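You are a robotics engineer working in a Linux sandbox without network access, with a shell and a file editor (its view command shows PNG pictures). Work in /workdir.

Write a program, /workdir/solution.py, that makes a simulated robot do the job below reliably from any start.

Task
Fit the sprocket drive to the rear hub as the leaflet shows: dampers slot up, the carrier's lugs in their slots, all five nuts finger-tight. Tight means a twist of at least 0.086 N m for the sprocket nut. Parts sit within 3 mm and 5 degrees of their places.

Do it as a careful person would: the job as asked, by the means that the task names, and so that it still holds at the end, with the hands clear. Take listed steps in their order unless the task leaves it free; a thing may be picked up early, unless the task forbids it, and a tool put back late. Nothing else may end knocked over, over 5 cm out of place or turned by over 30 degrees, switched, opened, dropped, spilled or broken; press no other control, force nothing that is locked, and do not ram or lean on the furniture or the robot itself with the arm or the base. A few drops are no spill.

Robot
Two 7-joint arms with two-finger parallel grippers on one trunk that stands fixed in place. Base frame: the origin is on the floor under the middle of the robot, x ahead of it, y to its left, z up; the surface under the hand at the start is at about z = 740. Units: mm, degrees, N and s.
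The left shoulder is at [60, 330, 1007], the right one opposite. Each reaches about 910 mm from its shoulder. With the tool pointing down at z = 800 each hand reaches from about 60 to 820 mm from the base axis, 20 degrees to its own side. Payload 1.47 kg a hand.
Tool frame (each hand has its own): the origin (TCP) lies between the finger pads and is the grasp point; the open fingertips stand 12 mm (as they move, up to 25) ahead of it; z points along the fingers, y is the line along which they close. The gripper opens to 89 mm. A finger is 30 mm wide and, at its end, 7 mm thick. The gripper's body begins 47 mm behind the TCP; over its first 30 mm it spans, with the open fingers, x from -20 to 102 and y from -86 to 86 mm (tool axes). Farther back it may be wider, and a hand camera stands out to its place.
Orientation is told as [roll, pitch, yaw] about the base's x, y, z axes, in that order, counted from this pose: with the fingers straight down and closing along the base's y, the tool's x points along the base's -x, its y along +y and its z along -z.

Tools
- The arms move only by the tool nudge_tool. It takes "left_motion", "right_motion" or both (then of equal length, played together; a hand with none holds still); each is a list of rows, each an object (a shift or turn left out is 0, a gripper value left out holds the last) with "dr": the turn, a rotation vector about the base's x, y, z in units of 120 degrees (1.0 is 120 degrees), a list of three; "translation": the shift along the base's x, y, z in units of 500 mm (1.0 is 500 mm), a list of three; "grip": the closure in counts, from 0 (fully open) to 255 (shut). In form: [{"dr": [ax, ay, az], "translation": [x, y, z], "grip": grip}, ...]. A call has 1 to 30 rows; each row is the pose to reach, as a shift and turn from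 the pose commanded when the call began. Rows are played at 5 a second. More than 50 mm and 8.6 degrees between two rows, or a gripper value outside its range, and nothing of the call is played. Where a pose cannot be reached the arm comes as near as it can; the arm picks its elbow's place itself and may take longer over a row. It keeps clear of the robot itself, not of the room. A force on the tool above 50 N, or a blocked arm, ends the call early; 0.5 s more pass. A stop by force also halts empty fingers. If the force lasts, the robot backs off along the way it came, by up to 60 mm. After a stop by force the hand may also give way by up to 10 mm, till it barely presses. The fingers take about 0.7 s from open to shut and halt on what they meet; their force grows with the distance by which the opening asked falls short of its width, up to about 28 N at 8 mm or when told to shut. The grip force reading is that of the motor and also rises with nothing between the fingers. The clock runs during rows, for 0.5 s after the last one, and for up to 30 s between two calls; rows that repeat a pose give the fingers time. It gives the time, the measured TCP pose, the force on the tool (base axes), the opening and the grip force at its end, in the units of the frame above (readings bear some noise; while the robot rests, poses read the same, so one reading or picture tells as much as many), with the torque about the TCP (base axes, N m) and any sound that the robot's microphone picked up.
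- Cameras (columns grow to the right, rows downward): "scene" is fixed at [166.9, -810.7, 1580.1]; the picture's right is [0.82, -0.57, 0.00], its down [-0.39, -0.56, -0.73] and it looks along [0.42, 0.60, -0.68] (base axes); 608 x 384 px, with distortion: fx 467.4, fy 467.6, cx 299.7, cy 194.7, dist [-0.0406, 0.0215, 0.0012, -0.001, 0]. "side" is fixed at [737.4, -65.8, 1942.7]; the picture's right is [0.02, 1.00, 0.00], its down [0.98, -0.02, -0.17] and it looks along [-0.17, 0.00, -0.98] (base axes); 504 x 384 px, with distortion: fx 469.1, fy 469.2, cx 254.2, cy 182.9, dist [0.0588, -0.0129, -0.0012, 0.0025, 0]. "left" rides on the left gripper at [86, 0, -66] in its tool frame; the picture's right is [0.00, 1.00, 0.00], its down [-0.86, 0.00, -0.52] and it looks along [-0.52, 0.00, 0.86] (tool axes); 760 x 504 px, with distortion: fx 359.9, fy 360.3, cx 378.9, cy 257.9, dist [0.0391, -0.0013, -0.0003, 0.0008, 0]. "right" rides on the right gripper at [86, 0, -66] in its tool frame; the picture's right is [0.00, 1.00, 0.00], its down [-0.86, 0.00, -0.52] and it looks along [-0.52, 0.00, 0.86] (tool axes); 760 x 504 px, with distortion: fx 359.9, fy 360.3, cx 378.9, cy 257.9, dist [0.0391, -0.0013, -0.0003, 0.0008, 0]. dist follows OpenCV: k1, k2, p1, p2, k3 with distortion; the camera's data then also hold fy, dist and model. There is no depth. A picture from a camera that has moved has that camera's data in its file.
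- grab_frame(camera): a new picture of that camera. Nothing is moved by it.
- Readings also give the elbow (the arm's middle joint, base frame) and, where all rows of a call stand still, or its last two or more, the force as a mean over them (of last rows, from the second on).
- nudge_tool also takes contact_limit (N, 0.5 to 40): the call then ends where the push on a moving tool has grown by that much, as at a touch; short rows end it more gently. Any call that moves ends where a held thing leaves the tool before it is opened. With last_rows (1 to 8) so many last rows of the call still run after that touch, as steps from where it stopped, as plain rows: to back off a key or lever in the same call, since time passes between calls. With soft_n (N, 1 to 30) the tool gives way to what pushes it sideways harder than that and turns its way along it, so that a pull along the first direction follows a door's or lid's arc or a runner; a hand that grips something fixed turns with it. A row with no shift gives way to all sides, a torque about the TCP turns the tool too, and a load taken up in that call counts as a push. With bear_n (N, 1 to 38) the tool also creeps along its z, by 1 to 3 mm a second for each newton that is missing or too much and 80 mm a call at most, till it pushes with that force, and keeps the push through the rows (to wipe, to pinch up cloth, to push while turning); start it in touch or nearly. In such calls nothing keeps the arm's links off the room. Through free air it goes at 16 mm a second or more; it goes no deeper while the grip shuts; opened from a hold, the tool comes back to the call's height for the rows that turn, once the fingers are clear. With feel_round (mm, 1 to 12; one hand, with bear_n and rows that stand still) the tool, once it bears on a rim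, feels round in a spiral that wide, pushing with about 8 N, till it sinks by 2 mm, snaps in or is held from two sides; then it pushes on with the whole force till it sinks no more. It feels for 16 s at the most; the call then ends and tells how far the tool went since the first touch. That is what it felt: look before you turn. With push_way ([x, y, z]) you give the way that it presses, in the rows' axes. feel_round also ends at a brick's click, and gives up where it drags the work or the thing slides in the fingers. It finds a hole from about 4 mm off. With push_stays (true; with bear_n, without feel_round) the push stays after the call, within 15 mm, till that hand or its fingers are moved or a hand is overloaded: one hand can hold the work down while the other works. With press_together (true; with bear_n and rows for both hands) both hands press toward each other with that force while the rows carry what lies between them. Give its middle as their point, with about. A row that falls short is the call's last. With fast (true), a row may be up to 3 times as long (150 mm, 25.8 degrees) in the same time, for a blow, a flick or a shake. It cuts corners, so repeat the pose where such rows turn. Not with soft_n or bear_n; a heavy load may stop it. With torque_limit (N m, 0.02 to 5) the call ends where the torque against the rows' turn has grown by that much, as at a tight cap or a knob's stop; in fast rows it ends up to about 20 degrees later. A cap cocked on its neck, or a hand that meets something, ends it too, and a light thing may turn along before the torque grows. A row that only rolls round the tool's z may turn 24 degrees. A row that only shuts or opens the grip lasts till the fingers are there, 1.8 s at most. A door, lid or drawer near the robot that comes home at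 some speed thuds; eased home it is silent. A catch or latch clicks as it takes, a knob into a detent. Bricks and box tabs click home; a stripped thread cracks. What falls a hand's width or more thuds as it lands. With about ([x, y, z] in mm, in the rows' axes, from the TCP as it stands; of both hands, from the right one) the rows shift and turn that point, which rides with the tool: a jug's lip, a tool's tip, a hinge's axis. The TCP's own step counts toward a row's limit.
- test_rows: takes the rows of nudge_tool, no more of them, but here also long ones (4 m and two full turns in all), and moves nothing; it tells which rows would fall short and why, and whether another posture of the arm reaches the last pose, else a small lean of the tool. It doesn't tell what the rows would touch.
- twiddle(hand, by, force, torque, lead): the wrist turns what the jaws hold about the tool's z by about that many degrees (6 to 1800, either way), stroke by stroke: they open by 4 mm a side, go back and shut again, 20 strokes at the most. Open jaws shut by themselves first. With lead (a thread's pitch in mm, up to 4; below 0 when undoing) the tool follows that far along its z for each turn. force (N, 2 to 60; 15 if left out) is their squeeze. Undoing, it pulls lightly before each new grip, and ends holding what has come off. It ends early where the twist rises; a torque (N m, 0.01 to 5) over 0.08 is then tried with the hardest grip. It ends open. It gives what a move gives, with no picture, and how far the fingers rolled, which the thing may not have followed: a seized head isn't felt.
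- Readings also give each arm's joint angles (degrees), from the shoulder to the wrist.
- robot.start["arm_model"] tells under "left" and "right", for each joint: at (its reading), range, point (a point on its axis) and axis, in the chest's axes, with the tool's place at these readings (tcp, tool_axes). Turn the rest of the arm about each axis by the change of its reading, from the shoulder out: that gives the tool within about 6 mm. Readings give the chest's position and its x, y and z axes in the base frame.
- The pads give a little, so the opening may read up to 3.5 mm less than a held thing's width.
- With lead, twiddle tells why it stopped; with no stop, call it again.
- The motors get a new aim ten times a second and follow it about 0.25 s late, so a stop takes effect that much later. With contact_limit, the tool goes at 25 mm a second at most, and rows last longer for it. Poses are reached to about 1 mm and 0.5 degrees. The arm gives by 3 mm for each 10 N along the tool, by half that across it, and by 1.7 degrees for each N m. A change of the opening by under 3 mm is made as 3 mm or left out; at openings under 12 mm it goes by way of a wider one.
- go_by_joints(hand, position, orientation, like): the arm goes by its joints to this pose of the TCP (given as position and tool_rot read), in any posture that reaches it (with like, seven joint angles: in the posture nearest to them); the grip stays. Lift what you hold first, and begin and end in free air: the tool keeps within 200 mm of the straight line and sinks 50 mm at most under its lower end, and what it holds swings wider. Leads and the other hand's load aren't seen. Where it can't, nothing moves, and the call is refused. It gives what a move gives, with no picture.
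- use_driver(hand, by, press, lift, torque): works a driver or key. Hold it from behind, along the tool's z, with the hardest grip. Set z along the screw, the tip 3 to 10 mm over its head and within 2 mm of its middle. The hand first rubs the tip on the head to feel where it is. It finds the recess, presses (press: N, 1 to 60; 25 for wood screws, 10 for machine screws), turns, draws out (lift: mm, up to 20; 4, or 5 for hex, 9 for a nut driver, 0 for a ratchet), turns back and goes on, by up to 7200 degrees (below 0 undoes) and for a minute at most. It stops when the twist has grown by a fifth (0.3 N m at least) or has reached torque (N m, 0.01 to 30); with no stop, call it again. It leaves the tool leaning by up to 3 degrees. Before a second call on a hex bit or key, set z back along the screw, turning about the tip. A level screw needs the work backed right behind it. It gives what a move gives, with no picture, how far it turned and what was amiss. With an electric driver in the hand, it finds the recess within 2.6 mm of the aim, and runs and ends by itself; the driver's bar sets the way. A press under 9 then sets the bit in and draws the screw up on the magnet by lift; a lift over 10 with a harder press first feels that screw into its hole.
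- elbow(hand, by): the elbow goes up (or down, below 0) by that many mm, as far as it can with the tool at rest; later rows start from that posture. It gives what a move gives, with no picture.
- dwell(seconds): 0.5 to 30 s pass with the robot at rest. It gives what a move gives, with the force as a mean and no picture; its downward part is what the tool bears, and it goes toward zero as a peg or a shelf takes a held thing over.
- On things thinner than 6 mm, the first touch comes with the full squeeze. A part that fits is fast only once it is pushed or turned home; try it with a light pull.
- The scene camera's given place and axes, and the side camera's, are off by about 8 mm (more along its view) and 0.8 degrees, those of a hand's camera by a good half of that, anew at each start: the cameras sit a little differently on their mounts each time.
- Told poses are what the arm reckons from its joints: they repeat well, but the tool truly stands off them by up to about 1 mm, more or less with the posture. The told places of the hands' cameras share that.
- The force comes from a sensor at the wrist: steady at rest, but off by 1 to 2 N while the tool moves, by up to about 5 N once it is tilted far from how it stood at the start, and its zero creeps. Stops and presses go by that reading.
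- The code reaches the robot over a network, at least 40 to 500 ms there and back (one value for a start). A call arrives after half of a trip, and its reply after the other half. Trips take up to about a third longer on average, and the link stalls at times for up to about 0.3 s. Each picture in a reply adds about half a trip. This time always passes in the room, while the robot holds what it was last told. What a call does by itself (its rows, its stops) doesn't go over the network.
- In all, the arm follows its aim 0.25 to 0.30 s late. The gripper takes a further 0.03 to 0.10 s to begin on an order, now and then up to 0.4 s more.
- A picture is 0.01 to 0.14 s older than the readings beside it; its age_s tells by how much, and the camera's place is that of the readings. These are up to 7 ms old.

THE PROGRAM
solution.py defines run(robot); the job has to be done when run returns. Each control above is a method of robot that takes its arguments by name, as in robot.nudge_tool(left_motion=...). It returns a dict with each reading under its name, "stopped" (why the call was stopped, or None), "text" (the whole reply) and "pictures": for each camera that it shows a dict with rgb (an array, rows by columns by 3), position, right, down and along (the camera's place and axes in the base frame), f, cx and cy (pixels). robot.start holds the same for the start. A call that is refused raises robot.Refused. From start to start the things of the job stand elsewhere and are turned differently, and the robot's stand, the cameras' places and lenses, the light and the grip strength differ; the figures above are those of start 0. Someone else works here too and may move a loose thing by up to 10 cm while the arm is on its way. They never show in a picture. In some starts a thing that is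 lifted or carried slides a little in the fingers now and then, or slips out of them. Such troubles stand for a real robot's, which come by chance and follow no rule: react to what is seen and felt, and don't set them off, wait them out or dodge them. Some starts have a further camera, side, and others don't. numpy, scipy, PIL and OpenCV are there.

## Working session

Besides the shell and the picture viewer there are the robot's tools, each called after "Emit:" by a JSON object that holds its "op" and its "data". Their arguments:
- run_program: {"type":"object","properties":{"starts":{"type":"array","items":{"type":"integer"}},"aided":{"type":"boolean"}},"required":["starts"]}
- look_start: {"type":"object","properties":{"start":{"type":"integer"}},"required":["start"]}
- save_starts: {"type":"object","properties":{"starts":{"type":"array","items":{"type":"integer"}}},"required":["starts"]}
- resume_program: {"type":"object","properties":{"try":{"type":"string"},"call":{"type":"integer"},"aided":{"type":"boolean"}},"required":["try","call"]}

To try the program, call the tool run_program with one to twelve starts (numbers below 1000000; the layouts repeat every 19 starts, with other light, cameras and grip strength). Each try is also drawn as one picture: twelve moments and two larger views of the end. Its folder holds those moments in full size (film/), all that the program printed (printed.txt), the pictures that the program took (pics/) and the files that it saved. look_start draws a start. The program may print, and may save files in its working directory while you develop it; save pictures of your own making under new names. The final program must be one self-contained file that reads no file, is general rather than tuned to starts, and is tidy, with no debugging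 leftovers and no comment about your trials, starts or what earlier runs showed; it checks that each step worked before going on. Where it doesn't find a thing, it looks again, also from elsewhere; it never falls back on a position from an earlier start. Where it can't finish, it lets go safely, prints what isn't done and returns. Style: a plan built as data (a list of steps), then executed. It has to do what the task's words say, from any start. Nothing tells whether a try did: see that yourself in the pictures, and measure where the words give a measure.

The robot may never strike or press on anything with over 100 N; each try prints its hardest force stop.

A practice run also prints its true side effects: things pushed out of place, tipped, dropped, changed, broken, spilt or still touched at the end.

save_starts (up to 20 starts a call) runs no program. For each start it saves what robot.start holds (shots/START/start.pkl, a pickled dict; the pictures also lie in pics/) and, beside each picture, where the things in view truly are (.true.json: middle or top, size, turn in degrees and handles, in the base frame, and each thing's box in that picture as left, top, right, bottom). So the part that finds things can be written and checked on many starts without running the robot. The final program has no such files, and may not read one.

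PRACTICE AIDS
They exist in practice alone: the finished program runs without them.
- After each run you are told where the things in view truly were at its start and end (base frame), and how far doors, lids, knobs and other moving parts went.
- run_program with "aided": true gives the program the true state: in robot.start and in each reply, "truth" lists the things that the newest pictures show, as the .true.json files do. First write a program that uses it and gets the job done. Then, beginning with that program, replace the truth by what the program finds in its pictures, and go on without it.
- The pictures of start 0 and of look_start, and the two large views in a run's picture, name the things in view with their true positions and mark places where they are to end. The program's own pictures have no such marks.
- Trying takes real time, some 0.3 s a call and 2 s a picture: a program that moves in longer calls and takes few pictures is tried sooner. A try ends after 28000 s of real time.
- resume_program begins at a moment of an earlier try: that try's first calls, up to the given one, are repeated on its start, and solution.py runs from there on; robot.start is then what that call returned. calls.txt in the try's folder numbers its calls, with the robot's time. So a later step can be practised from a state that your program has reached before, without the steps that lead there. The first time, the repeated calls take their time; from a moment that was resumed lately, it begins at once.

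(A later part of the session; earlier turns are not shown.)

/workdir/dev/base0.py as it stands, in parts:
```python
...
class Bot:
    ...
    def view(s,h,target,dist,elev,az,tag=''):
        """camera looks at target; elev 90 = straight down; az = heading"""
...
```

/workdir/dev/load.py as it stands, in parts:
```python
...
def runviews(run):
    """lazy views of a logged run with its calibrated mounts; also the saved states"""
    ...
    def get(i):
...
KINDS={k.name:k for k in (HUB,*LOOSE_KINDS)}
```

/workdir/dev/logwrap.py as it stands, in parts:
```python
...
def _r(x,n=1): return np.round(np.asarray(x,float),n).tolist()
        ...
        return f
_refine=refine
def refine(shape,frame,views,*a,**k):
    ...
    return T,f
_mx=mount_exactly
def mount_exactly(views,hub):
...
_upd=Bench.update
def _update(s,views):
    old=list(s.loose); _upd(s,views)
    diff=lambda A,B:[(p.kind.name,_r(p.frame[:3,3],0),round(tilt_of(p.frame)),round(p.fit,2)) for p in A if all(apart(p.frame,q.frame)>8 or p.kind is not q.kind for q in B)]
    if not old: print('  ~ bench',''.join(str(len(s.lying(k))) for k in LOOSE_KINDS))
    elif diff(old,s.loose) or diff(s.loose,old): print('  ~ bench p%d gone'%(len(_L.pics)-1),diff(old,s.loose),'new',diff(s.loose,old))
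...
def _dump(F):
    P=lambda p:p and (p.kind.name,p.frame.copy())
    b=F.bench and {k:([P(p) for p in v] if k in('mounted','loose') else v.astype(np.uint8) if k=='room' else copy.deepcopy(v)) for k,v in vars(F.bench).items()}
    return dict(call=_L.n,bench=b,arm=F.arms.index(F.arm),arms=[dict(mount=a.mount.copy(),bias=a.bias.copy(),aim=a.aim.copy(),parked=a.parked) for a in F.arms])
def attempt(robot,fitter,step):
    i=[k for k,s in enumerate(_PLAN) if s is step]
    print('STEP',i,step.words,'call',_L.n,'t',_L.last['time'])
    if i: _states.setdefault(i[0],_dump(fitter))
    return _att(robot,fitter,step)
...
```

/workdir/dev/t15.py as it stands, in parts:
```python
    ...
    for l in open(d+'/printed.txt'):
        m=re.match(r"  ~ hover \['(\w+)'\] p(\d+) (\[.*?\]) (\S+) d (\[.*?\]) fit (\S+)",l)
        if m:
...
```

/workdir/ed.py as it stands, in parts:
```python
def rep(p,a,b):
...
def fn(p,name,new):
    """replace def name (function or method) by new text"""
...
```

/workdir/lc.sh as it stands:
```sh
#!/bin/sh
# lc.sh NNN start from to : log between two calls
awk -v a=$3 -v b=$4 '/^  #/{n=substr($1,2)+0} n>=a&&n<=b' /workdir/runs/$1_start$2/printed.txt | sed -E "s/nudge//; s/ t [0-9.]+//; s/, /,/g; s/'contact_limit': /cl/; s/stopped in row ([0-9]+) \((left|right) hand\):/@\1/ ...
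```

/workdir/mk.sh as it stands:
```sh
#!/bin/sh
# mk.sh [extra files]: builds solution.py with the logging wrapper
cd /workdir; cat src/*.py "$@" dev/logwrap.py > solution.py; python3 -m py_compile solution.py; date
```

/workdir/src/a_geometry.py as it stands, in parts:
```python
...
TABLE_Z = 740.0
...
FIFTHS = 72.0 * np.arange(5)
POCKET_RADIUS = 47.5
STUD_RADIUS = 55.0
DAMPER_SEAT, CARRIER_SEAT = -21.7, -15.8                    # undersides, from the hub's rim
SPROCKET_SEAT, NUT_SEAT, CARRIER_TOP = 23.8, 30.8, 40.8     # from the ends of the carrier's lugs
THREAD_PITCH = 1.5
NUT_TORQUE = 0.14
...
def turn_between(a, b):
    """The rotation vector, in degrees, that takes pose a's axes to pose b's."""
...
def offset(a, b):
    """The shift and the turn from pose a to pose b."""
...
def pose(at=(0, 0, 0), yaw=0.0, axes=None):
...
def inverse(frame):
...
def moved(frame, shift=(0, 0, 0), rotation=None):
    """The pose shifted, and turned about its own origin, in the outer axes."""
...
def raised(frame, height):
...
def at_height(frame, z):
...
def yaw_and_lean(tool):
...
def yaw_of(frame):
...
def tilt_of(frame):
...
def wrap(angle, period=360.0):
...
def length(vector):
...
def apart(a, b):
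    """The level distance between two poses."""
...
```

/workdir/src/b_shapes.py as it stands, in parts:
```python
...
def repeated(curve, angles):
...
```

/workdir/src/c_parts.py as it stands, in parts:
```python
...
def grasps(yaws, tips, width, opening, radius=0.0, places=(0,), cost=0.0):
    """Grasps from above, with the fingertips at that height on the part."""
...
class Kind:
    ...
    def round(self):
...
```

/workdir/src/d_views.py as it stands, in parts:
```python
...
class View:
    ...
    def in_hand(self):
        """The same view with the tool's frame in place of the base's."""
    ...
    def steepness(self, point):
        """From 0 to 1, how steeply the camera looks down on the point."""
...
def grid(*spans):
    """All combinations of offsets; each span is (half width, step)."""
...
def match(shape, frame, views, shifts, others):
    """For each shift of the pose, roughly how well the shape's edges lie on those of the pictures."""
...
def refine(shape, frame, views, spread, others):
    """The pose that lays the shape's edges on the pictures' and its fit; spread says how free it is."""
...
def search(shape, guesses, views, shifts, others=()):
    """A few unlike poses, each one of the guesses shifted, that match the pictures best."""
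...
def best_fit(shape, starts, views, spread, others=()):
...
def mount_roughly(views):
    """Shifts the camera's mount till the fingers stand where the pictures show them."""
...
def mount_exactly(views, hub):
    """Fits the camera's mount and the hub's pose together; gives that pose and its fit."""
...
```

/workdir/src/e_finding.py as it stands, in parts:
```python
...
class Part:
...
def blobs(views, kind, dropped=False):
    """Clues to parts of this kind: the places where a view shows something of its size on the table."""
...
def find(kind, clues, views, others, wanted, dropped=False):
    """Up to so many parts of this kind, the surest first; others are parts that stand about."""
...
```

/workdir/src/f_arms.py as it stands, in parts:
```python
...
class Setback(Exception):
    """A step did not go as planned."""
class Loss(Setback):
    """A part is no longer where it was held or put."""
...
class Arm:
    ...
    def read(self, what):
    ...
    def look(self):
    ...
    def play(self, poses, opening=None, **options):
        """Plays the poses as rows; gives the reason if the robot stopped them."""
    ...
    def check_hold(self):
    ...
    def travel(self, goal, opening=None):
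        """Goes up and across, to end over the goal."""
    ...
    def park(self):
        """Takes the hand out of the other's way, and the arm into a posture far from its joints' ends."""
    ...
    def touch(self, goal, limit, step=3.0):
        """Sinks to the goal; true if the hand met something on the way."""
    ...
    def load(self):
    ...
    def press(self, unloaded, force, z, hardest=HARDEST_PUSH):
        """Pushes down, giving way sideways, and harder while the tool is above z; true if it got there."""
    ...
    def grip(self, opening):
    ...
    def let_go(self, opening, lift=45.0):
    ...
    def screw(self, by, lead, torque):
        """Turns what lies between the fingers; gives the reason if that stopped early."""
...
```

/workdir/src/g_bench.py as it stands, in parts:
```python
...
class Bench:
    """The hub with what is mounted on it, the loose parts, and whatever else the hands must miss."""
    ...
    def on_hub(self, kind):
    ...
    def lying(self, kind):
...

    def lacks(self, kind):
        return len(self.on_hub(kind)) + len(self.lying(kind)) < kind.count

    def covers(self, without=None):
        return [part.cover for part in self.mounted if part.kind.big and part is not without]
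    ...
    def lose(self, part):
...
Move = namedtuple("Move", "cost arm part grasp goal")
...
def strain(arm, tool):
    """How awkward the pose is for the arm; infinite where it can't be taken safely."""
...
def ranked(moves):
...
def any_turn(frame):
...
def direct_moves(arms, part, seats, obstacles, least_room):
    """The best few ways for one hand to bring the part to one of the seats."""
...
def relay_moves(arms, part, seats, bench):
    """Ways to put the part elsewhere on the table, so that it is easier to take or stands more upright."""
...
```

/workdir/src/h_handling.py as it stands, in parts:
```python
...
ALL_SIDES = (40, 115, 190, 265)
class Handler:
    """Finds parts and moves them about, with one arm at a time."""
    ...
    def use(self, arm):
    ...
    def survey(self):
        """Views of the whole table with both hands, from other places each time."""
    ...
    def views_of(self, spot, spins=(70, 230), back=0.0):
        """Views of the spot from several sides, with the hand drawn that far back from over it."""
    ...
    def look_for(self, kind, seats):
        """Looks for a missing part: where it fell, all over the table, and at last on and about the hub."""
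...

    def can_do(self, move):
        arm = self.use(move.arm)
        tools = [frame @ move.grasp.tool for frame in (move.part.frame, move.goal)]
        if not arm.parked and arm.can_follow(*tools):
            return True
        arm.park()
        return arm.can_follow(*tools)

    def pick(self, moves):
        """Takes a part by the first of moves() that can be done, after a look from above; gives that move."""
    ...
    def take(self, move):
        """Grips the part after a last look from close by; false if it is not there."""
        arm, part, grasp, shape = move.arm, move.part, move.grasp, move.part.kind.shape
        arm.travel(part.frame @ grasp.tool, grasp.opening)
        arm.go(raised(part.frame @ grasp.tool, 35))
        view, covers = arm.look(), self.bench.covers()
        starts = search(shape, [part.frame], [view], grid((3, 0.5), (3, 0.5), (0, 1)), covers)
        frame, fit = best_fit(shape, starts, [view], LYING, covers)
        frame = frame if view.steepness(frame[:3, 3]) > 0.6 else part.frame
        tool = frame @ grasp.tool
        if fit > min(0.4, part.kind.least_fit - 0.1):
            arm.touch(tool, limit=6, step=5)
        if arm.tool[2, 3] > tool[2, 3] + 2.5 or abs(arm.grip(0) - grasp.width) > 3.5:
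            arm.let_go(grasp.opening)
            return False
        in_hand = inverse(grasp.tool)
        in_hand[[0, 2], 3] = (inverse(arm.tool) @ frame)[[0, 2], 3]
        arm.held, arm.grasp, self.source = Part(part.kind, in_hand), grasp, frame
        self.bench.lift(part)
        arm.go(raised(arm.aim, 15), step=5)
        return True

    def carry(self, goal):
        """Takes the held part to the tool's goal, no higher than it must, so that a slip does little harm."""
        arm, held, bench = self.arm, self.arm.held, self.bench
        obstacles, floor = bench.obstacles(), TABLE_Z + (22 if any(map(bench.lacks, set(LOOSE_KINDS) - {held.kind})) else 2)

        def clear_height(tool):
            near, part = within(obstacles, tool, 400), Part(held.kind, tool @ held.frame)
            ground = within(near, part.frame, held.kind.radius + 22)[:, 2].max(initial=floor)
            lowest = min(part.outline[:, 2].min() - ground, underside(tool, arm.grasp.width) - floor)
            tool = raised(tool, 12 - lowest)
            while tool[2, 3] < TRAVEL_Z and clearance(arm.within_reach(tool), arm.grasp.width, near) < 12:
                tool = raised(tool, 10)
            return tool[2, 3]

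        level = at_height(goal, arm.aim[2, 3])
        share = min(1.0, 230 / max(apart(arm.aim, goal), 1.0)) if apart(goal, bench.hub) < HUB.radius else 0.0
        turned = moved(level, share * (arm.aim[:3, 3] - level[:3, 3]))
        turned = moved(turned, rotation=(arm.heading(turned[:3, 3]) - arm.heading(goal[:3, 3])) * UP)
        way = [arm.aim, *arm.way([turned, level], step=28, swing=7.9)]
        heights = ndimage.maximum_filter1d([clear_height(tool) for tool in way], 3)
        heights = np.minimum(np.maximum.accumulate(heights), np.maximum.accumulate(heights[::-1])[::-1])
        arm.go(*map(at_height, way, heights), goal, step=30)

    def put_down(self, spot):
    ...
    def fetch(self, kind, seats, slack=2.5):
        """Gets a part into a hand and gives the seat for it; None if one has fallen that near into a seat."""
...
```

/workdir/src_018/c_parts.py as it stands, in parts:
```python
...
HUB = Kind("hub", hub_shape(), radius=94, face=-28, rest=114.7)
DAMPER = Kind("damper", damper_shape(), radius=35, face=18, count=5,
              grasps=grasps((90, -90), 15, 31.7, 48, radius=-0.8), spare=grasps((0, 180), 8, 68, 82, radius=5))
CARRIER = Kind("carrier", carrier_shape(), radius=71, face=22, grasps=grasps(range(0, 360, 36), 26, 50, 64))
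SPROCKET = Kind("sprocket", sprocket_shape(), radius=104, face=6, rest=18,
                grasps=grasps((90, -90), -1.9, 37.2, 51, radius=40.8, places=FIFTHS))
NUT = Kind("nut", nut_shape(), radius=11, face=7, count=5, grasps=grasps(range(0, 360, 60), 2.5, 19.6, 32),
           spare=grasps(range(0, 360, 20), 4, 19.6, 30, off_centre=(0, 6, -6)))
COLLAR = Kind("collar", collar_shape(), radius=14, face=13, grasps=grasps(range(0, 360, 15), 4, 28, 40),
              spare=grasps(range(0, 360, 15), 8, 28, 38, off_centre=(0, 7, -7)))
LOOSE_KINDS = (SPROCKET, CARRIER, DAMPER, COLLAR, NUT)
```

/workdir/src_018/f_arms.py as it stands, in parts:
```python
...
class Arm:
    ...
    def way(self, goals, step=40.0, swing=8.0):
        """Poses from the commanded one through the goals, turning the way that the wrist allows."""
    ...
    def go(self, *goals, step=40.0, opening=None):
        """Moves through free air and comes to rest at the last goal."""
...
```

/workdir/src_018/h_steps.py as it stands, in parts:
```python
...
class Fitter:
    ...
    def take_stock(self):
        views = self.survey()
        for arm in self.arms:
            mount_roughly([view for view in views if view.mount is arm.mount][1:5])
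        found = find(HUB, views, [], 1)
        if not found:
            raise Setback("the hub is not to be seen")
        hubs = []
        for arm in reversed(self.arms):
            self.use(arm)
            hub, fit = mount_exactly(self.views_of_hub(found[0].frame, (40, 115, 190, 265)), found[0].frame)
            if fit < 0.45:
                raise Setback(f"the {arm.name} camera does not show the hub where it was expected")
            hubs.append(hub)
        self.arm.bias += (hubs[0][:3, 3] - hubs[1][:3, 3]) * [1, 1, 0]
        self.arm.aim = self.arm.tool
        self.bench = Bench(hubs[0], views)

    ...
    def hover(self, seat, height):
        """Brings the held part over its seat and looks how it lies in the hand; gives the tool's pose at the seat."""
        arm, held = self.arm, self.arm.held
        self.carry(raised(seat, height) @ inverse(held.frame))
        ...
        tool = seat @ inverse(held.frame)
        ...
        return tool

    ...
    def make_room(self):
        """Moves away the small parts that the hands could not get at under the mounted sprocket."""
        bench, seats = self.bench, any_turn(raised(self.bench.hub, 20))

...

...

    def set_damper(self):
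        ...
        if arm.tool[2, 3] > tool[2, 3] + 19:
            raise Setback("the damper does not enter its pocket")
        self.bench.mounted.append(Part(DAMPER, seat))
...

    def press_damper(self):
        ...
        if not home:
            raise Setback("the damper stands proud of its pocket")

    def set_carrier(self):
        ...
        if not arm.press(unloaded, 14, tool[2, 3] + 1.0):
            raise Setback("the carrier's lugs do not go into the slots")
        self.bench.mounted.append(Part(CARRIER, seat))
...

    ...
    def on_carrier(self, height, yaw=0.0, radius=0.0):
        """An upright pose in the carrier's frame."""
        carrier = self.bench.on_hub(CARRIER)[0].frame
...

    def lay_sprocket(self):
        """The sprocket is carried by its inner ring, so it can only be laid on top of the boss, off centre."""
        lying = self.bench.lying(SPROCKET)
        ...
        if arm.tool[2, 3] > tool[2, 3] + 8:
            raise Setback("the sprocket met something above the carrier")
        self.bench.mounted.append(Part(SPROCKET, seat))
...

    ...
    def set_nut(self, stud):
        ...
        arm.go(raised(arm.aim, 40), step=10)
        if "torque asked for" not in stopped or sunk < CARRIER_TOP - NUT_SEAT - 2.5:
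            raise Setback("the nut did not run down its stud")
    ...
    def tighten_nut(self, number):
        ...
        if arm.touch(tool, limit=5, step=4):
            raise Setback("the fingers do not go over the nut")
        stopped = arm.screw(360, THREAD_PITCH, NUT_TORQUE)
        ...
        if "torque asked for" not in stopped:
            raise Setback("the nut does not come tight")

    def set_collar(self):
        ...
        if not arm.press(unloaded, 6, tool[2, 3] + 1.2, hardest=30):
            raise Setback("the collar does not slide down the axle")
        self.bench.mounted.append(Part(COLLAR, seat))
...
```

```bash
cd /workdir && cat > e.py <<'EOF'
from ed import *
fn('g_bench.py','lacks','''
    def lacks(self, kind):
        return kind.count - len(self.on_hub(kind)) - len(self.lying(kind))
''')
rep('h_handling.py','''        obstacles, floor = bench.obstacles(), TABLE_Z + (22 if any(map(bench.lacks, set(LOOSE_KINDS) - {held.kind})) else 2)
''','''        unseen = sum(map(bench.lacks, LOOSE_KINDS)) - 1
        obstacles, floor = bench.obstacles(), TABLE_Z + (22 if unseen else 2)
''')
rep('h_handling.py','''        frame = frame if view.steepness(frame[:3, 3]) > 0.6 else part.frame
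''','''        frame = frame if fit > 0.4 and view.steepness(frame[:3, 3]) > 0.6 else part.frame
''')
rep('h_handling.py','''        if fit > min(0.4, part.kind.least_fit - 0.1):''','''        if fit > 0.2:''')
EOF
python3 e.py
cat > src/i_steps.py <<'EOF'


# ---------------------------------------------------------------- the assembly

class Fitter(Handler):
    """The job's actions: each checks its result, raises Setback if it is amiss, and may be repeated."""

    def take_stock(self):
        views = self.survey()
        for arm in self.arms:
            mount_roughly([view for view in views if view.mount is arm.mount][1:5])
        found = find(HUB, blobs(views, HUB), views, [], 1)
        if not found:
            raise Setback("the hub is not to be seen")
        hubs = []
        for arm in reversed(self.arms):
            self.use(arm)
            hub, fit = mount_exactly(self.views_of(found[0].frame, ALL_SIDES), found[0].frame)
            if fit < 0.45:
                raise Setback(f"the {arm.name} camera does not show the hub where it was expected")
            hubs.append(hub)
        self.arm.bias += (hubs[0][:3, 3] - hubs[1][:3, 3]) * [1, 1, 0]
        self.arm.aim = self.arm.tool
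        self.bench = Bench(hubs[0], views)

    def make_room(self):
        """Moves away the small parts that the hands could not get at under the mounted sprocket."""
        bench, seats = self.bench, any_turn(raised(self.bench.hub, 20))

        def moves():
            for part in bench.lying(COLLAR) + bench.lying(NUT):
                later = bench.obstacles(part, sprocket_on=True)
                tall = later[later[:, 2] > TABLE_Z + 45]
                if apart(part.frame, bench.hub) < 220 and not direct_moves(self.arms, part, seats, tall, least_room=10):
                    yield from relay_moves(self.arms, part, seats, bench)

        for _ in range(NUT.count + COLLAR.count):
            for kind in list(bench.astray):
                self.look_for(kind, [])
            move = self.pick(moves)
            if move is None:
                return
            self.put_down(move.goal)

    def hover(self, seat, height):
        """Brings the held part over its seat and looks how it lies in the hand; gives the tool's pose at the seat."""
        arm, held, kind = self.arm, self.arm.held, self.arm.held.kind
        self.carry(raised(seat, height) @ inverse(held.frame))
        views, depth = [arm.look().in_hand()], 0 if kind.round else 6
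        starts = search(kind.shape, [held.frame], views, grid((6, 0.5), (0, 1), (depth, 0.5)))
        frame, fit = best_fit(kind.shape, starts, views, (4, 0.3, depth, 0.3, 4, 1))
        slide = length(offset(held.frame, frame)[:3])
        if fit < 0.25 or (kind.round and slide > 2.1):
            raise Setback(f"the {kind.name} has shifted in the fingers")
        if slide > 1.6 and not kind.round:
            held.frame = frame
        tool = seat @ inverse(held.frame)
        arm.go(raised(tool, height - 3), step=3)
        return tool

    def measure(self, part, views, depth=2):
        """Fits a mounted part anew, up to that far higher or lower than it was."""
        shape, covers = part.kind.shape, self.bench.covers(without=part)
        guesses = [part.frame @ pose(yaw=yaw) for yaw in (range(0, 60, 10) if part.kind is NUT else [0])]
        starts = search(shape, guesses, views, grid((3, 1), (3, 1), (depth, 1)), covers)
        frame, fit = best_fit(shape, starts, views, (2, 2, 2, 1, 1, 5), covers)
        if fit < 0.4:
            raise Loss(part)
        part.frame = frame
        return frame

    def check_seat(self, kind, seat):
        part = self.bench.on_hub(kind)[0]
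        if not is_seated(self.measure(part, self.views_of(self.bench.hub)), seat):
            raise Loss(part)

    def set_damper(self, number):
        bench = self.bench
        if len(bench.on_hub(DAMPER)) > number:
            return
        pockets = [bench.hub @ pose(yaw=36 + yaw) @ pose([POCKET_RADIUS, 0, DAMPER_SEAT]) for yaw in FIFTHS]
        empty = [pocket for pocket in pockets if all(apart(pocket, part.frame) > 20 for part in bench.on_hub(DAMPER))]
        seat = self.fetch(DAMPER, empty, slack=21)
        if seat is not None:
            arm, tool = self.arm, self.hover(seat, 32)
            unloaded = arm.load()
            arm.touch(raised(tool, 11), limit=8)
            if not arm.press(unloaded, 0, tool[2, 3] + 13, hardest=20) and arm.tool[2, 3] > tool[2, 3] + 19:
                raise Setback("the damper does not enter its pocket")
            bench.mounted.append(Part(DAMPER, seat))
            arm.let_go(38, lift=52)

    def press_damper(self, number):
        damper = self.bench.on_hub(DAMPER)[number]
        arm, tool = self.approach(damper, grasps((0, 180), 22, 19, 19), 26)
        unloaded = arm.load()
        arm.touch(tool, limit=6, step=5)
        home = arm.press(unloaded, 24, tool[2, 3] + 1.5)
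        absent = arm.tool[2, 3] < tool[2, 3] - 8
        arm.go(raised(tool, 45), step=15)
        if absent:
            raise Loss(damper)
        if not home:
            raise Setback("the damper stands proud of its pocket")

    def set_carrier(self):
        bench = self.bench
        if bench.on_hub(CARRIER):
            return
        seat = self.fetch(CARRIER, [bench.hub @ pose([0, 0, CARRIER_SEAT], 36 + yaw) for yaw in FIFTHS])
        if seat is not None:
            arm, tool = self.arm, self.hover(seat, 76)
            unloaded = arm.load()
            arm.touch(tool, limit=8, step=5)
            if not arm.press(unloaded, 14, tool[2, 3] + 2.0):
                raise Setback("the carrier's lugs do not go into the slots")
            bench.mounted.append(Part(CARRIER, seat))
            arm.let_go(60)

    def check_carrier(self):
        self.check_seat(CARRIER, raised(self.bench.hub, CARRIER_SEAT))

    def on_carrier(self, height, yaw=0.0, radius=0.0):
        """An upright pose in the carrier's frame."""
        carrier = self.bench.on_hub(CARRIER)[0].frame
        return pose(carrier[:3, 3], yaw_of(carrier) + yaw) @ pose([radius, 0, height])

    def views_of_carrier(self):
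        """Views of the hub, by which the carrier is followed: it has some play in the dampers."""
        carrier, views = self.bench.on_hub(CARRIER)[0], self.views_of(self.bench.hub)
        carrier.frame, _ = refine(CARRIER.shape, carrier.frame, views, (1, 1, 0, 0, 0, 2),
                                  [part.cover for part in self.bench.mounted if part.kind in (HUB, SPROCKET, NUT)])
        return views

    def lay_sprocket(self):
        """The sprocket is carried by its inner ring, so it can only be laid on top of the boss, off centre."""
        if self.bench.on_hub(SPROCKET):
            return
        seat = self.fetch(SPROCKET, [self.on_carrier(CARRIER_TOP, yaw) for yaw in FIFTHS], slack=20)
        if seat is not None:
            arm = self.arm
            outward = (seat @ inverse(arm.held.frame))[:2, 3] - seat[:2, 3]
            seat = moved(seat, np.r_[8 * outward / length(outward), 0])
            tool = self.hover(seat, 40)
            arm.touch(raised(tool, -3), limit=6, step=4)
            if arm.tool[2, 3] > tool[2, 3] + 8:
                raise Setback("the sprocket met something above the carrier")
            self.bench.mounted.append(Part(SPROCKET, seat))
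            arm.let_go(49)

    def seat_sprocket(self):
        """Slides the sprocket by its rim till it drops over the boss and the studs."""
        sprocket = self.bench.on_hub(SPROCKET)[0]
        for _ in range(4):
            frame = self.measure(sprocket, self.views_of_carrier(), depth=20)
            seat = min((self.on_carrier(SPROCKET_SEAT, yaw) for yaw in FIFTHS),
                       key=lambda seat: length(turn_between(seat, frame)))
            if is_seated(frame, seat):
                return
            rims = [grasp._replace(cost=-apart(frame @ grasp.tool, seat))
                    for grasp in grasps((90, -90), -4, 21.3, 30, radius=93.7, places=FIFTHS)]
            arm, tool = self.approach(sprocket, rims, 20)
            if not arm.touch(tool, limit=5, step=5) and abs(arm.grip(0) - 21.3) < 3.5:
                tool = seat @ inverse(frame) @ tool
                arm.play(arm.way([at_height(tool, arm.aim[2, 3] + 1)] * 3 + [raised(tool, -2)], step=1.0))
                sprocket.frame = seat
            arm.let_go(30)
        raise Setback("the sprocket does not go down over the studs")

    def start_nut(self, number):
        if len(self.bench.on_hub(NUT)) > number:
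            return
        stud = self.on_carrier(CARRIER_TOP, 36 + 144 * number, STUD_RADIUS)
        seat = self.fetch(NUT, any_turn(stud), slack=0)
        arm, tool = self.arm, self.hover(seat, 10)
        arm.touch(raised(tool, -8), limit=4, step=2)
        if not -4.5 < arm.tool[2, 3] - tool[2, 3] < 2.2:
            raise Setback("the nut does not sit on its stud")
        arm.held = None
        self.bench.mounted.append(Part(NUT, seat))
        self.screw_home()

    def screw_home(self):
        """Turns the nut between the fingers; true if it came tight."""
        stops = (self.arm.screw(1800, THREAD_PITCH, NUT_TORQUE) for _ in range(3))
        stopped = next(filter(None, stops), "")
        self.arm.go(raised(self.arm.aim, 40), step=10)
        return "torque asked for" in stopped

    def tighten_nut(self, number):
        arm, tool = self.approach(self.bench.on_hub(NUT)[number], [grasp._replace(opening=28) for grasp in NUT.grasps], 16)
        if arm.touch(tool, limit=5, step=4):
            raise Setback("the fingers do not go over the nut")
        if not self.screw_home():
            raise Setback("the nut does not come tight")

    def check_nut(self, number):
        """Looks whether the nut is down on the sprocket, and turns it on if it is not."""
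        nut = self.bench.on_hub(NUT)[number]
        for _ in range(3):
            if self.measure(nut, self.views_of_carrier(), depth=11)[2, 3] < self.on_carrier(NUT_SEAT)[2, 3] + 1.5:
                return
            self.tighten_nut(number)
        raise Setback("the nut does not run down its stud")

    def set_collar(self):
        if self.bench.on_hub(COLLAR):
            return
        seat = self.fetch(COLLAR, any_turn(at_height(self.bench.hub, self.on_carrier(CARRIER_TOP)[2, 3])))
        if seat is not None:
            arm, tool = self.arm, self.hover(seat, 33)
            unloaded = arm.load()
            arm.touch(tool, limit=5)
            if not arm.press(unloaded, 6, tool[2, 3] + 2.5, hardest=30):
                raise Setback("the collar does not slide down the axle")
            self.bench.mounted.append(Part(COLLAR, seat))
            arm.let_go(arm.grasp.opening)

    def check_collar(self):
        self.check_seat(COLLAR, self.on_carrier(CARRIER_TOP))

    def stand_clear(self):
        for arm in self.arms:
            arm.park()

    def recover(self):
        """Frees the working hand: it backs off, puts back what it holds and goes aside."""
        arm = self.arm
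        arm.play(arm.way([arm.tool, raised(arm.tool, 30)], step=4))
        arm.check_hold()
        if arm.held:
            self.put_down(self.source)
        arm.park()


def is_seated(frame, seat):
    return length(offset(seat, frame)[:3]) < 2.2 and tilt_of(frame) < 4
EOF
cat > src/j_plan.py <<'EOF'


# ---------------------------------------------------------------- the plan

Step = namedtuple("Step", "words actions arguments", defaults=[()])
TRIES = 8

FREE_THE_HAND = Step("free the hand", [Fitter.recover])
PLAN = [
    Step("find the hub and the parts", [Fitter.take_stock]),
    Step("move small parts away from the hub", [Fitter.make_room]),
    *(Step(f"fit damper {n + 1}, slot up", [Fitter.set_damper, Fitter.press_damper], (n,)) for n in range(5)),
    Step("set the carrier's lugs into the slots", [Fitter.set_carrier, Fitter.check_carrier]),
    Step("lower the sprocket over the studs", [Fitter.lay_sprocket, Fitter.seat_sprocket]),
    *(Step(f"screw on nut {n + 1}", [Fitter.start_nut, Fitter.check_nut], (n,)) for n in range(5)),
    *(Step(f"tighten nut {n + 1}", [Fitter.tighten_nut], (n,)) for n in range(5)),
    Step("slide the collar onto the axle", [Fitter.set_collar, Fitter.check_collar]),
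    Step("take the hands clear", [Fitter.stand_clear]),
]


def attempt(robot, fitter, step):
    """Does the step once; true if it worked."""
    try:
        for action in step.actions:
            action(fitter, *step.arguments)
    except (Setback, robot.Refused) as trouble:
        print(f"Could not {step.words}: {trouble}.")
        if isinstance(trouble, Loss):
            fitter.bench.lose(trouble.part)
        return False
    return True


def run(robot):
    fitter = Fitter(robot)
    for index, step in enumerate(PLAN):
        for _ in range(TRIES):
            if attempt(robot, fitter, step):
                break
            any(attempt(robot, fitter, FREE_THE_HAND) for _ in range(TRIES))
        else:
            print("Not done: " + "; ".join(step.words for step in PLAN[index:-1]) + ".")
            return
    print("The sprocket drive is fitted.")
EOF
cat > e.py <<'EOF'
from ed import *
rep('h_handling.py','''    def can_do(self, move):''','''    def approach(self, part, options, height):
        """Brings the hand that does it most easily over a mounted part; gives it, and its pose at the part."""
        move = ranked(Move(grasp.cost + strain(arm, part.frame @ grasp.tool) + 4 * (arm is not self.arm),
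                           arm, part, grasp, None) for arm in self.arms for grasp in options)[0]
        arm, tool = self.use(move.arm), part.frame @ move.grasp.tool
        arm.travel(tool, move.grasp.opening)
        arm.go(raised(tool, height))
        return arm, tool

    def can_do(self, move):''')
EOF
python3 e.py
grep -h "twidd" runs/018_start4{0,2}/printed.txt | sed -E "s/F \[.*o /o /" | cut -c1-260 | head -24; ./lc.sh 018 40 66 100 | cut -c1-120
```

```text
  #322 l twidd {'by': 1800, 'lead': 1.5, 'torque': 0.14} t 699.4 [551.5, 167.0, 902.0] [0.9, 0.1, -32.9] o 26.5 0.0 j -175 fingers rolled: 1070.0 | strokes: 7
  #323 l twidd {'by': 1800, 'lead': 1.5, 'torque': 0.14} t 767.6 [552.2, 167.2, 897.8] [1.2, -0.7, -34.1] o 26.5 0.1 j -175 fingers rolled: 1080.0 | strokes: 7
  #324 l twidd {'by': 1800, 'lead': 1.5, 'torque': 0.14} t 786.9 [552.2, 167.1, 897.9] [-0.8, 0.5, 133.9] o the torque asked for
  #347 r twidd {'by': 1800, 'lead': 1.5, 'torque': 0.14} t 896.3 [448.6, 167.4, 900.9] [0.5, 0.0, 82.0] o 29.5 0.1 j 148 fingers rolled: 1070.0 | strokes: 7
  #348 r twidd {'by': 1800, 'lead': 1.5, 'torque': 0.14} t 965.9 [448.1, 166.3, 896.5] [-0.1, -0.4, 71.6] o 30.0 0.1 j 156 fingers rolled: 1090.0 | strokes: 7
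  #349 r twidd {'by': 1800, 'lead': 1.5, 'torque': 0.14} t 986.0 [447.0, 165.5, 897.0] [-0.2, 0.1, -121.8] o the torque asked for
  #370 r twidd {'by': 1800, 'lead': 1.5, 'torque': 0.14} t 1088.9 [532.1, 106.0, 902.1] [0.0, -0.1, 65.5] o 26.5 0.1 j 153 fingers rolled: 1080.0 | strokes: 7
  #371 r twidd {'by': 1800, 'lead': 1.5, 'torque': 0.14} t 1166.5 [532.0, 106.2, 898.0] [-0.2, -0.1, 118.0] o the torque asked for
  #392 r twidd {'by': 1800, 'lead': 1.5, 'torque': 0.14} t 1270.8 [500.0, 204.9, 902.4] [0.3, -0.3, 70.1] o 29.3 0.0 j 156 fingers rolled: 1100.0 | strokes: 7
  #393 r twidd {'by': 1800, 'lead': 1.5, 'torque': 0.14} t 1339.0 [500.4, 205.4, 897.4] [0.3, -1.0, 69.8] o 26.5 0.0 j 156 fingers rolled: 1080.0 | strokes: 7
  #394 r twidd {'by': 1800, 'lead': 1.5, 'torque': 0.14} t 1358.6 [500.6, 205.4, 897.1] [-0.4, 0.8, -117.9] o the torque asked for
  #465 l twidd {'by': 1800, 'lead': 1.5, 'torque': 0.14} t 1586.8 [467.9, 104.8, 901.1] [0.3, -0.2, -26.2] o 29.5 0.1 j -174 fingers rolled: 1060.0 | strokes: 7
  #466 l twidd {'by': 1800, 'lead': 1.5, 'torque': 0.14} t 1655.7 [468.3, 105.5, 897.1] [-0.9, 0.1, -6.3] o 29.5 0.0 j -157 fingers rolled: 1060.0 | strokes: 7
  #467 l twidd {'by': 1800, 'lead': 1.5, 'torque': 0.14} t 1677.6 [468.3, 105.4, 896.8] [0.0, 0.7, 71.3] o the torque asked for
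  #477 l twidd {'by': 360, 'lead': 1.5, 'torque': 0.14} t 1713.2 [552.2, 167.9, 897.2] [0.1, 0.1, 130.7] o the torque asked for
  #483 l twidd {'by': 360, 'lead': 1.5, 'torque': 0.14} t 1736.3 [447.7, 166.2, 897.1] [-0.1, 0.2, 135.9] o the torque asked for
  #489 l twidd {'by': 360, 'lead': 1.5, 'torque': 0.14} t 1758.4 [532.3, 105.6, 896.8] [0.0, 0.0, 115.4] o the torque asked for
  #495 l twidd {'by': 360, 'lead': 1.5, 'torque': 0.14} t 1781.3 [499.3, 204.5, 897.1] [0.0, 0.2, 119.5] o the torque asked for
  #501 l twidd {'by': 360, 'lead': 1.5, 'torque': 0.14} t 1802.5 [468.5, 105.4, 896.7] [0.0, 0.1, 99.4] o the torque asked for
  #301 r twidd {'by': 1800, 'lead': 1.5, 'torque': 0.14} t 583.7 [502.8, 17.2, 901.6] [0.6, -0.7, 67.8] o 29.6 0.0 j 149 fingers rolled: 1090.0 | strokes: 7
  #302 r twidd {'by': 1800, 'lead': 1.5, 'torque': 0.14} t 651.9 [503.0, 17.4, 898.4] [0.4, -0.7, 57.5] o 30.0 0.1 j 158 fingers rolled: 1090.0 | strokes: 7
  #303 r twidd {'by': 1800, 'lead': 1.5, 'torque': 0.14} t 671.5 [502.5, 17.0, 898.4] [-0.5, 0.1, -140.9] o the torque asked for
  #324 r twidd {'by': 1800, 'lead': 1.5, 'torque': 0.14} t 772.7 [398.4, 16.1, 901.8] [0.3, 0.1, 72.0] o 29.6 0.0 j 155 fingers rolled: 1080.0 | strokes: 7
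  #325 r twidd {'by': 1800, 'lead': 1.5, 'torque': 0.14} t 840.4 [397.0, 15.9, 899.0] [-0.2, -0.2, 71.7] o 29.6 0.0 j 155 fingers rolled: 1080.0 | strokes: 7
 #66 l [347.5,300.2,772.2] -179.8 F [-0.1,-0.3,0.2] o 38.8 0.0 j 2 
 #67 l [347.4,299.9,817.5] -179.8 F [0.2,-0.2,-0.1] o 38.8 0.1 j 1 
STEP [2] set damper 1 into a pocket,slot up call 67
 #69 l [347.5,300.5,985.1] -179.8 F [0.0,-0.3,-0.2] o 38.8 0.0 j 0 
 #70 l [435.4,403.2,984.9] 147.4 F [0.1,-0.3,0.2] o 88.8 0.1 j -41 
 #71 pic 23 left
 #72 l [435.3,403.1,984.9] 146.7 F [-0.1,-0.3,0.2] o 88.8 0.0 j -42 
 #73 l [435.3,403.1,984.9] 146.7 F [-0.1,-0.4,0.0] o 48.4 0.0 j -42 
 #74 l [435.5,403.2,814.3] 146.7 F [-0.1,-0.1,0.1] o 48.4 0.0 j -44 
 #75 pic 24 left
 ~ take ['damper'] p24 [435.5,402.9,740.0] -123.2 d [-0.1,0.5,-0.0,0.0,0.0,0.1] fit 0.72
 #76 l {cl6} [435.8,403.0,779.0] 146.7 F [0.1,-0.2,0.1] o 48.4 0.1 j -45 
 #77 l [435.7,403.8,779.6] 146.8 F [0.2,-0.5,0.2] o 31.6 27.8 j -44 
 #78 l [435.5,403.1,799.7] 146.7 F [-0.1,-0.3,-0.5] o 31.6 28.3 j -44 
 #79 l [455.5,136.1,904.3] 107.9 F [0.0,-0.3,-0.2] o 31.6 27.9 j -46 
 #80 pic 25 left
 ~ hover ['damper'] p25 [-0.9,0.9,39.6] 90.4 d [-1.2,0.1,0.0,0.1,0.6,0.4] fit 0.71
 #81 l [455.6,135.8,901.0] 107.9 F [0.0,-0.1,-0.3] o 31.6 27.5 j -46 
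 #82 l {cl18} [455.4,134.6,884.6] 107.8 F [-4.6,-0.2,8.0] o 31.6 28.2 j -45 
 #83 l [455.3,134.6,884.4] 107.9 F [-0.2,-0.1,0.0] o 37.7 0.0 j -45 
 #84 l [455.1,135.6,932.5] 107.9 F [-0.1,-0.3,-0.1] o 37.7 0.0 j -46 
STEP [3] press damper 1 home call 84
 #85 l [455.0,135.0,901.4] -161.7 F [-0.2,-0.2,0.1] o 19.6 0.1 j 44 
 #86 l {cl6} [455.3,134.8,891.5] -161.7 F [0.1,-0.2,0.1] o 19.6 0.1 j 44 @4 touch
 #87 l [455.7,134.6,891.4] -161.7 F [-1.1,0.3,5.0] o 19.6 0.0 j 44 
 #88 l [455.7,134.5,891.3] -161.7 F [-3.8,0.6,11.1] o 20.0 0.3 j 44 
 #89 l [455.8,135.3,888.4] -161.7 F [-1.8,2.0,8.8] o 20.0 1.5 j 44 
 #90 l [455.5,135.2,885.7] -161.7 F [-0.7,1.6,8.7] o 20.0 0.4 j 44 
 #91 l [455.7,135.2,883.3] -162.0 F [-1.4,-0.3,11.0] o 19.6 0.0 j 44 
 #92 l [455.2,135.0,880.7] -162.0 F [-0.8,0.6,11.2] o 20.0 0.3 j 44 
 #93 l [455.6,134.9,879.3] -162.0 F [-1.9,1.0,14.5] o 20.0 0.7 j 44 
 #94 l [455.6,134.0,879.1] -162.0 F [-2.6,-0.6,17.7] o 18.8 0.3 j 44 
 #95 l [455.4,133.6,878.8] -161.7 F [-5.3,0.5,24.2] o 19.2 1.2 j 45 
 #96 l [455.4,133.7,879.6] -161.6 F [-1.3,0.7,2.7] o 18.3 0.0 j 45 
 #97 l [455.4,135.0,924.6] -162.1 F [0.1,-0.3,-0.2] o 18.8 0.0 j 43 
STEP [4] set damper 2 into a pocket,slot up call 97
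 #99 l [454.4,135.2,985.0] -162.1 F [0.1,-0.1,0.0] o 18.8 0.1 j 42 
 #100 l [394.1,525.3,985.4] -116.6 F [0.1,-0.4,-0.1] o 88.8 0.1 j 37 
```

```bash
cd /workdir && python3 - <<'EOF'
s=open('dev/logwrap.py').read()
a=s.index('_refine=refine'); b=s.index('_mx=mount_exactly')
s=s[:a]+'''_bf=best_fit
def best_fit(shape,starts,views,*a,**k):
    T,f=_bf(shape,starts,views,*a,**k); fr=_sys._getframe(1); who=fr.f_code.co_name
    if who in dir(Fitter):
        p=fr.f_locals.get('held') or fr.f_locals['part']
        print('  ~',who,[p.kind.name],'p%d'%(len(_L.pics)-1),_r(T[:3,3]),round(yaw_of(T),1),'d',_r(offset(p.frame,T)),'fit',round(f,2))
    return T,f
_take=Handler.take
def _tk(s,m):
    T=m.part.frame@m.grasp.tool; G=m.goal@m.grasp.tool
    print('  ~ move',m.arm.name,m.part.kind.name,_r(m.part.frame[:3,3],0),'tilt',round(tilt_of(m.part.frame)),'lean',round(length(yaw_and_lean(T)[1])),'w',m.grasp.width,'->',_r(m.goal[:3,3],0),'tilt',round(tilt_of(m.goal)),'lean',round(length(yaw_and_lean(G)[1])),'cost',round(m.cost))
    return _take(s,m)
Handler.take=_tk
_rec=Bench.reconsider
def _reconsider(s,p,views):
    n=len(s.loose); _rec(s,p,views); d=lambda p:(p.kind.name,_r(p.frame[:3,3],0),round(tilt_of(p.frame)),round(p.fit,2))
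    print('  ~ bench p%d reconsider'%(len(_L.pics)-1),d(p),'->',d(s.loose[-1]) if len(s.loose)==n else None)
Bench.reconsider=_reconsider
'''+s[b:]
s=s.replace("def _update(s,views):\n    old=list(s.loose); _upd(s,views)","def _update(s,views,*a,**k):\n    old=list(s.loose); _upd(s,views,*a,**k)")
s=s.replace("else v.astype(np.uint8) if k=='room' else copy.deepcopy(v))","else v.astype(np.uint8) if k=='room' else {a.name:c.copy() for a,c in v.items()} if k=='dropped' else [a.name for a in v] if k=='astray' else copy.deepcopy(v))")
s=s.replace("if i: _states.setdefault(i[0],_dump(fitter))","if i: _states[_L.n]=dict(_dump(fitter),step=i[0],pic=len(_L.pics))")
open('dev/logwrap.py','w').write(s)
EOF
./mk.sh
cat > dev/t16.py <<'EOF'
from load import *
import re,sys
for d in sorted(glob.glob('../runs/018_start*')):
    run=os.path.basename(d); get,S,P=runviews(run); out={}
    for l in open(d+'/printed.txt'):
        m=re.match(r"  ~ hover \['(\w+)'\] p(\d+) (\[.*?\]) (\S+) d (\[.*?\]) fit (\S+)",l)
        if m and m[1] in sys.argv[1:]:
            v=get(int(m[2])); K=KINDS[m[1]]
            if v.tool[2,3]<880: continue
            g=min(K.grasps,key=lambda g:abs(wrap(yaw_of(inverse(g.tool))-float(m[4]))))
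            T=inverse(g.tool); T[:3,3]=np.array(eval(m[3]))-eval(m[5])[:3]
            V=[v.in_hand()]; depth=0 if K.round else 6
            st=search(K.shape,[T],V,grid((6,.5),(0,1),(depth,.5)))
            T1,f=best_fit(K.shape,st,V,(4,.3,depth,.3,4,1))
            dv=offset(T,T1)
            out.setdefault(m[1],[]).append(f"{m[2]}{v.hand[0]}({dv[0]:.1f},{dv[2]:.1f},{dv[4]:.0f}°,{f:.2f})".replace('0.','.'))
    for k in out: print(run[9:],k[:3],*out[k])
EOF
cd dev; export OMP_NUM_THREADS=1; (python3 t16.py damper > /tmp/o1 &  python3 t16.py nut collar carrier sprocket > /tmp/o2; wait); cat /tmp/o1; sort -k2,2 -s /tmp/o2
```

```text
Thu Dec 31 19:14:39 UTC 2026
38 dam 31r(-1.3,.6,-0°,.77) 34l(-.7,-.0,-0°,.75) 39l(-4.1,1.5,-1°,.46) 43r(4.6,2.1,-3°,.38)
40 dam 25l(-2.2,.9,0°,.74) 28l(-1.1,.9,-0°,.68) 31l(-1.7,1.2,-1°,.65) 34l(-1.7,1.5,-0°,.64) 40l(-.9,1.1,-1°,.62)
42 dam 22l(-1.4,1.2,-1°,.74) 25l(-1.3,.9,-0°,.82) 28l(-.9,.5,-0°,.75) 34l(-.9,.5,-0°,.65) 37l(-.7,.5,-0°,.68)
44 dam 28l(-1.4,1.4,-1°,.70) 31l(-1.1,.9,0°,.72) 34l(-.9,.7,0°,.77) 37l(-1.3,1.0,-0°,.79) 40l(-.8,-.6,-1°,.68)
46 dam 29r(-1.0,.6,0°,.64) 34l(.7,4.3,1°,.65) 49l(-1.0,.8,-1°,.66) 55l(-.7,.1,-0°,.68)
47 dam 49r(-.9,.8,-1°,.57) 52l(-1.1,.8,-0°,.70) 55l(-1.2,.8,-1°,.84) 58l(-1.2,.7,-1°,.72) 64l(-1.3,.9,-1°,.77)
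48 dam 24l(-1.3,.7,-0°,.74) 27l(-.9,1.1,0°,.76) 30l(-.9,.6,-0°,.69) 34l(2.6,1.4,-2°,.61) 73l(-.8,.5,-0°,.75)
49 dam 23r(-.7,.2,-0°,.69) 26l(-1.6,5.5,-1°,.77) 31l(-1.1,.9,-1°,.84) 51l(-.2,-.3,-1°,.78)
51 dam 27l(-.4,.1,-0°,.88) 30l(.5,-.8,1°,.73) 33l(.0,-.4,0°,.61) 36l(-1.2,.2,-0°,.74) 39l(-.4,-.1,0°,.76)
52 dam 28l(-1.6,1.1,-1°,.84) 31l(-1.4,1.1,-0°,.81) 34l(-1.6,1.2,-1°,.66) 37l(-1.2,.8,0°,.64)
54 dam 25l(-.4,.4,-1°,.66) 28l(-.5,.2,-1°,.70) 31l(-.9,.1,0°,.61) 34l(-1.8,.8,-1°,.70)
40 car 43l(-.2,-.1,-0°,.77)
42 car 40l(-.4,-.1,-0°,.87)
44 car 43l(-.4,-.3,-0°,.83)
47 car 67l(.1,-.3,-0°,.86)
48 car 76l(-.1,-.1,-0°,.83)
51 car 42l(.5,-.6,0°,.85)
40 col 89l(-1.3,-.0,-1°,.56)
44 col 96l(.2,.0,0°,.70)
47 col 106l(-.1,.0,-0°,.64)
48 col 114l(-.5,.0,2°,.66)
51 col 81r(-1.6,-.0,-3°,.54)
40 nut 55l(-.6,.0,-1°,.70) 60r(-.8,.0,-2°,.76) 65r(-.6,-.0,-4°,.63) 70r(-.6,-.0,-3°,.64) 84l(.3,.0,1°,.87)
42 nut 52r(-.1,.0,-0°,.71) 57r(-.3,-.0,-0°,.79) 60r(-.1,-.0,1°,.70) 63r(-.6,.0,-1°,.78) 66r(-.8,.0,-1°,.84)
44 nut 71l(-.7,-.0,2°,.64) 76l(-.1,.0,-1°,.70) 81l(-.6,-.0,-1°,.84) 86r(-.4,-.0,-1°,.86) 91l(-.3,-.0,-1°,.72)
47 nut 81r(-.5,.0,-1°,.71) 86r(-.4,.0,0°,.67) 91r(-.5,-.0,-1°,.78) 96r(.1,.0,-0°,.75) 101r(-.6,.0,-0°,.78)
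48 nut 89r(-.3,.0,-0°,.73) 94l(-.4,.0,-2°,.81) 99l(-.3,-.0,-1°,.88) 104r(-.4,-.0,0°,.70) 109r(-1.2,-.0,-1°,.83)
51 nut 54l(-.0,.0,1°,.81) 61r(-.6,.0,-1°,.85) 66r(-.5,.0,-0°,.89) 71r(-.6,-.0,-0°,.78) 76r(-.4,-.0,-0°,.80)
40 spr 48l(.6,.2,-0°,.79)
42 spr 45r(1.2,-.3,0°,.72)
44 spr 62r(.4,.6,-0°,.65)
47 spr 72r(1.1,.0,0°,.69)
48 spr 81r(1.0,-.1,-0°,.73)
51 spr 47r(.2,-.3,-0°,.75)
```

```bash
cd /workdir/dev; export OMP_NUM_THREADS=1; sed -i 's/depth=0 if K.round else 6/depth=6/' t16.py; python3 t16.py nut collar | sort -k2,2 -s
cat > t20.py <<'EOF'
# measure(): nuts on filled / empty studs, sprocket, carrier, collar
from load import *
import re,sys,types
for d in sorted(glob.glob('../runs/018_start*')):
    run=os.path.basename(d); get,S,P=runviews(run); out=[]
    st=S[max(S)]['bench']
    if not st: continue
    M=[Part(KINDS[n],T) for n,T in st['mounted']]
    k=0
    for l in open(d+'/printed.txt'):
        m=re.match(r"  ~ measure \['(\w+)'\] p(\d+) (\[.*?\]) (\S+) d (\[.*?\]) fit (\S+)",l)
        if not m or m[1] not in('nut','sprocket','collar'): continue
        V=[get(int(m[2])-1),get(int(m[2]))]; K=KINDS[m[1]]
        C=[p for p in M if p.kind is CARRIER][0].frame
        def meas(T,depth):
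            covers=[p.cover for p in M if p.kind.big and p.kind is not K]
            g=[T@pose(yaw=y) for y in (range(0,60,10) if K is NUT else [0])]
            s=search(K.shape,g,V,grid((3,1),(3,1),(depth,1)),covers)
            F,f=best_fit(K.shape,s,V,(2,2,2,1,1,5),covers); return f"{F[2,3]-C[2,3]:.1f}/{f:.2f}".replace('/0.','/.')
        if K is NUT:
            stud=lambda n:pose(C[:3,3],yaw_of(C)+36+144*n)@pose([55,0,CARRIER_TOP])
            out.append('n'+meas(stud(k),11)+(' (e '+meas(stud(k+1),11)+')' if k<4 else '')); k+=1
        else: out.append(m[1][0]+meas(pose(eval(m[3]),float(m[4])),20 if K is SPROCKET else 2))
    if out: print(run[9:],*out,flush=True)
EOF
python3 t20.py
```

```text
40 col 89l(-2.3,1.7,-2°,.66)
44 col 96l(-2.5,2.1,-2°,.79)
47 col 106l(-2.0,1.6,-1°,.79)
48 col 114l(-2.5,1.7,-2°,.70)
51 col 81r(-3.5,2.4,-4°,.71)
40 nut 55l(-.6,.0,-1°,.70) 60r(-.8,.0,-2°,.77) 65r(4.2,-3.7,-1°,.72) 70r(2.6,-2.6,-1°,.71) 84l(2.1,-2.7,-1°,.85)
42 nut 52r(-3.2,3.3,-2°,.75) 57r(.1,-.4,-0°,.81) 60r(.7,-.8,1°,.71) 63r(-.8,.3,-1°,.79) 66r(4.4,-4.3,3°,.83)
44 nut 71l(-3.3,2.2,-0°,.64) 76l(-1.2,1.5,-0°,.75) 81l(.2,-.9,-1°,.86) 86r(-.2,-.3,-1°,.88) 91l(1.2,-1.6,-1°,.77)
47 nut 81r(3.7,-3.3,3°,.74) 86r(-1.1,.8,-0°,.72) 91r(.1,-.5,-0°,.81) 96r(-.7,.9,-0°,.79) 101r(-2.0,1.5,-1°,.86)
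48 nut 89r(-1.7,1.4,-0°,.86) 94l(-2.2,2.2,-1°,.88) 99l(.2,-.5,-1°,.88) 104r(-3.9,3.7,-2°,.70) 109r(-3.7,2.9,-2°,.82)
51 nut 54l(4.1,-4.3,1°,.80) 61r(-1.0,.5,-1°,.87) 66r(-.6,.2,-0°,.88) 71r(.0,-.6,-0°,.83) 76r(-.1,-.3,-0°,.83)
40 s40.9/.89 s24.1/.88 n31.0/.85 (e 41.3/.29) n31.0/.91 (e 28.8/.32) n31.3/.85 (e 31.1/.33) n31.6/.91 (e 32.1/.25) n31.2/.85 c41.3/.87
42 s41.3/.87 s24.2/.83 n31.6/.79 (e 34.6/.27)
44 s41.1/.86 s23.9/.84 n31.6/.84 (e 27.8/.34) n31.4/.82 (e 27.3/.48) n31.2/.92 (e 30.1/.21) n31.3/.79 (e 34.2/.33) n31.2/.91 c40.9/.83
47 s40.8/.84 s24.1/.77 n31.0/.81 (e 27.5/.41) n31.0/.77 (e 28.5/.25) n31.1/.72 (e 29.9/.23) n31.0/.86 (e 34.9/.24) n31.1/.78 c40.9/.90
48 s40.7/.88 s23.9/.85 n31.0/.87 (e 38.4/.27) n31.5/.89 (e 28.4/.38) n31.9/.87 (e 27.7/.35) n30.9/.86 (e 34.7/.21) n31.2/.77 c41.0/.81
51 s40.9/.87 s23.6/.78 n31.4/.86 (e 28.0/.39) n31.5/.84 (e 30.8/.26) n31.2/.75 (e 34.5/.27) n31.0/.86 (e 34.2/.27) n30.9/.82 c41.1/.66
```

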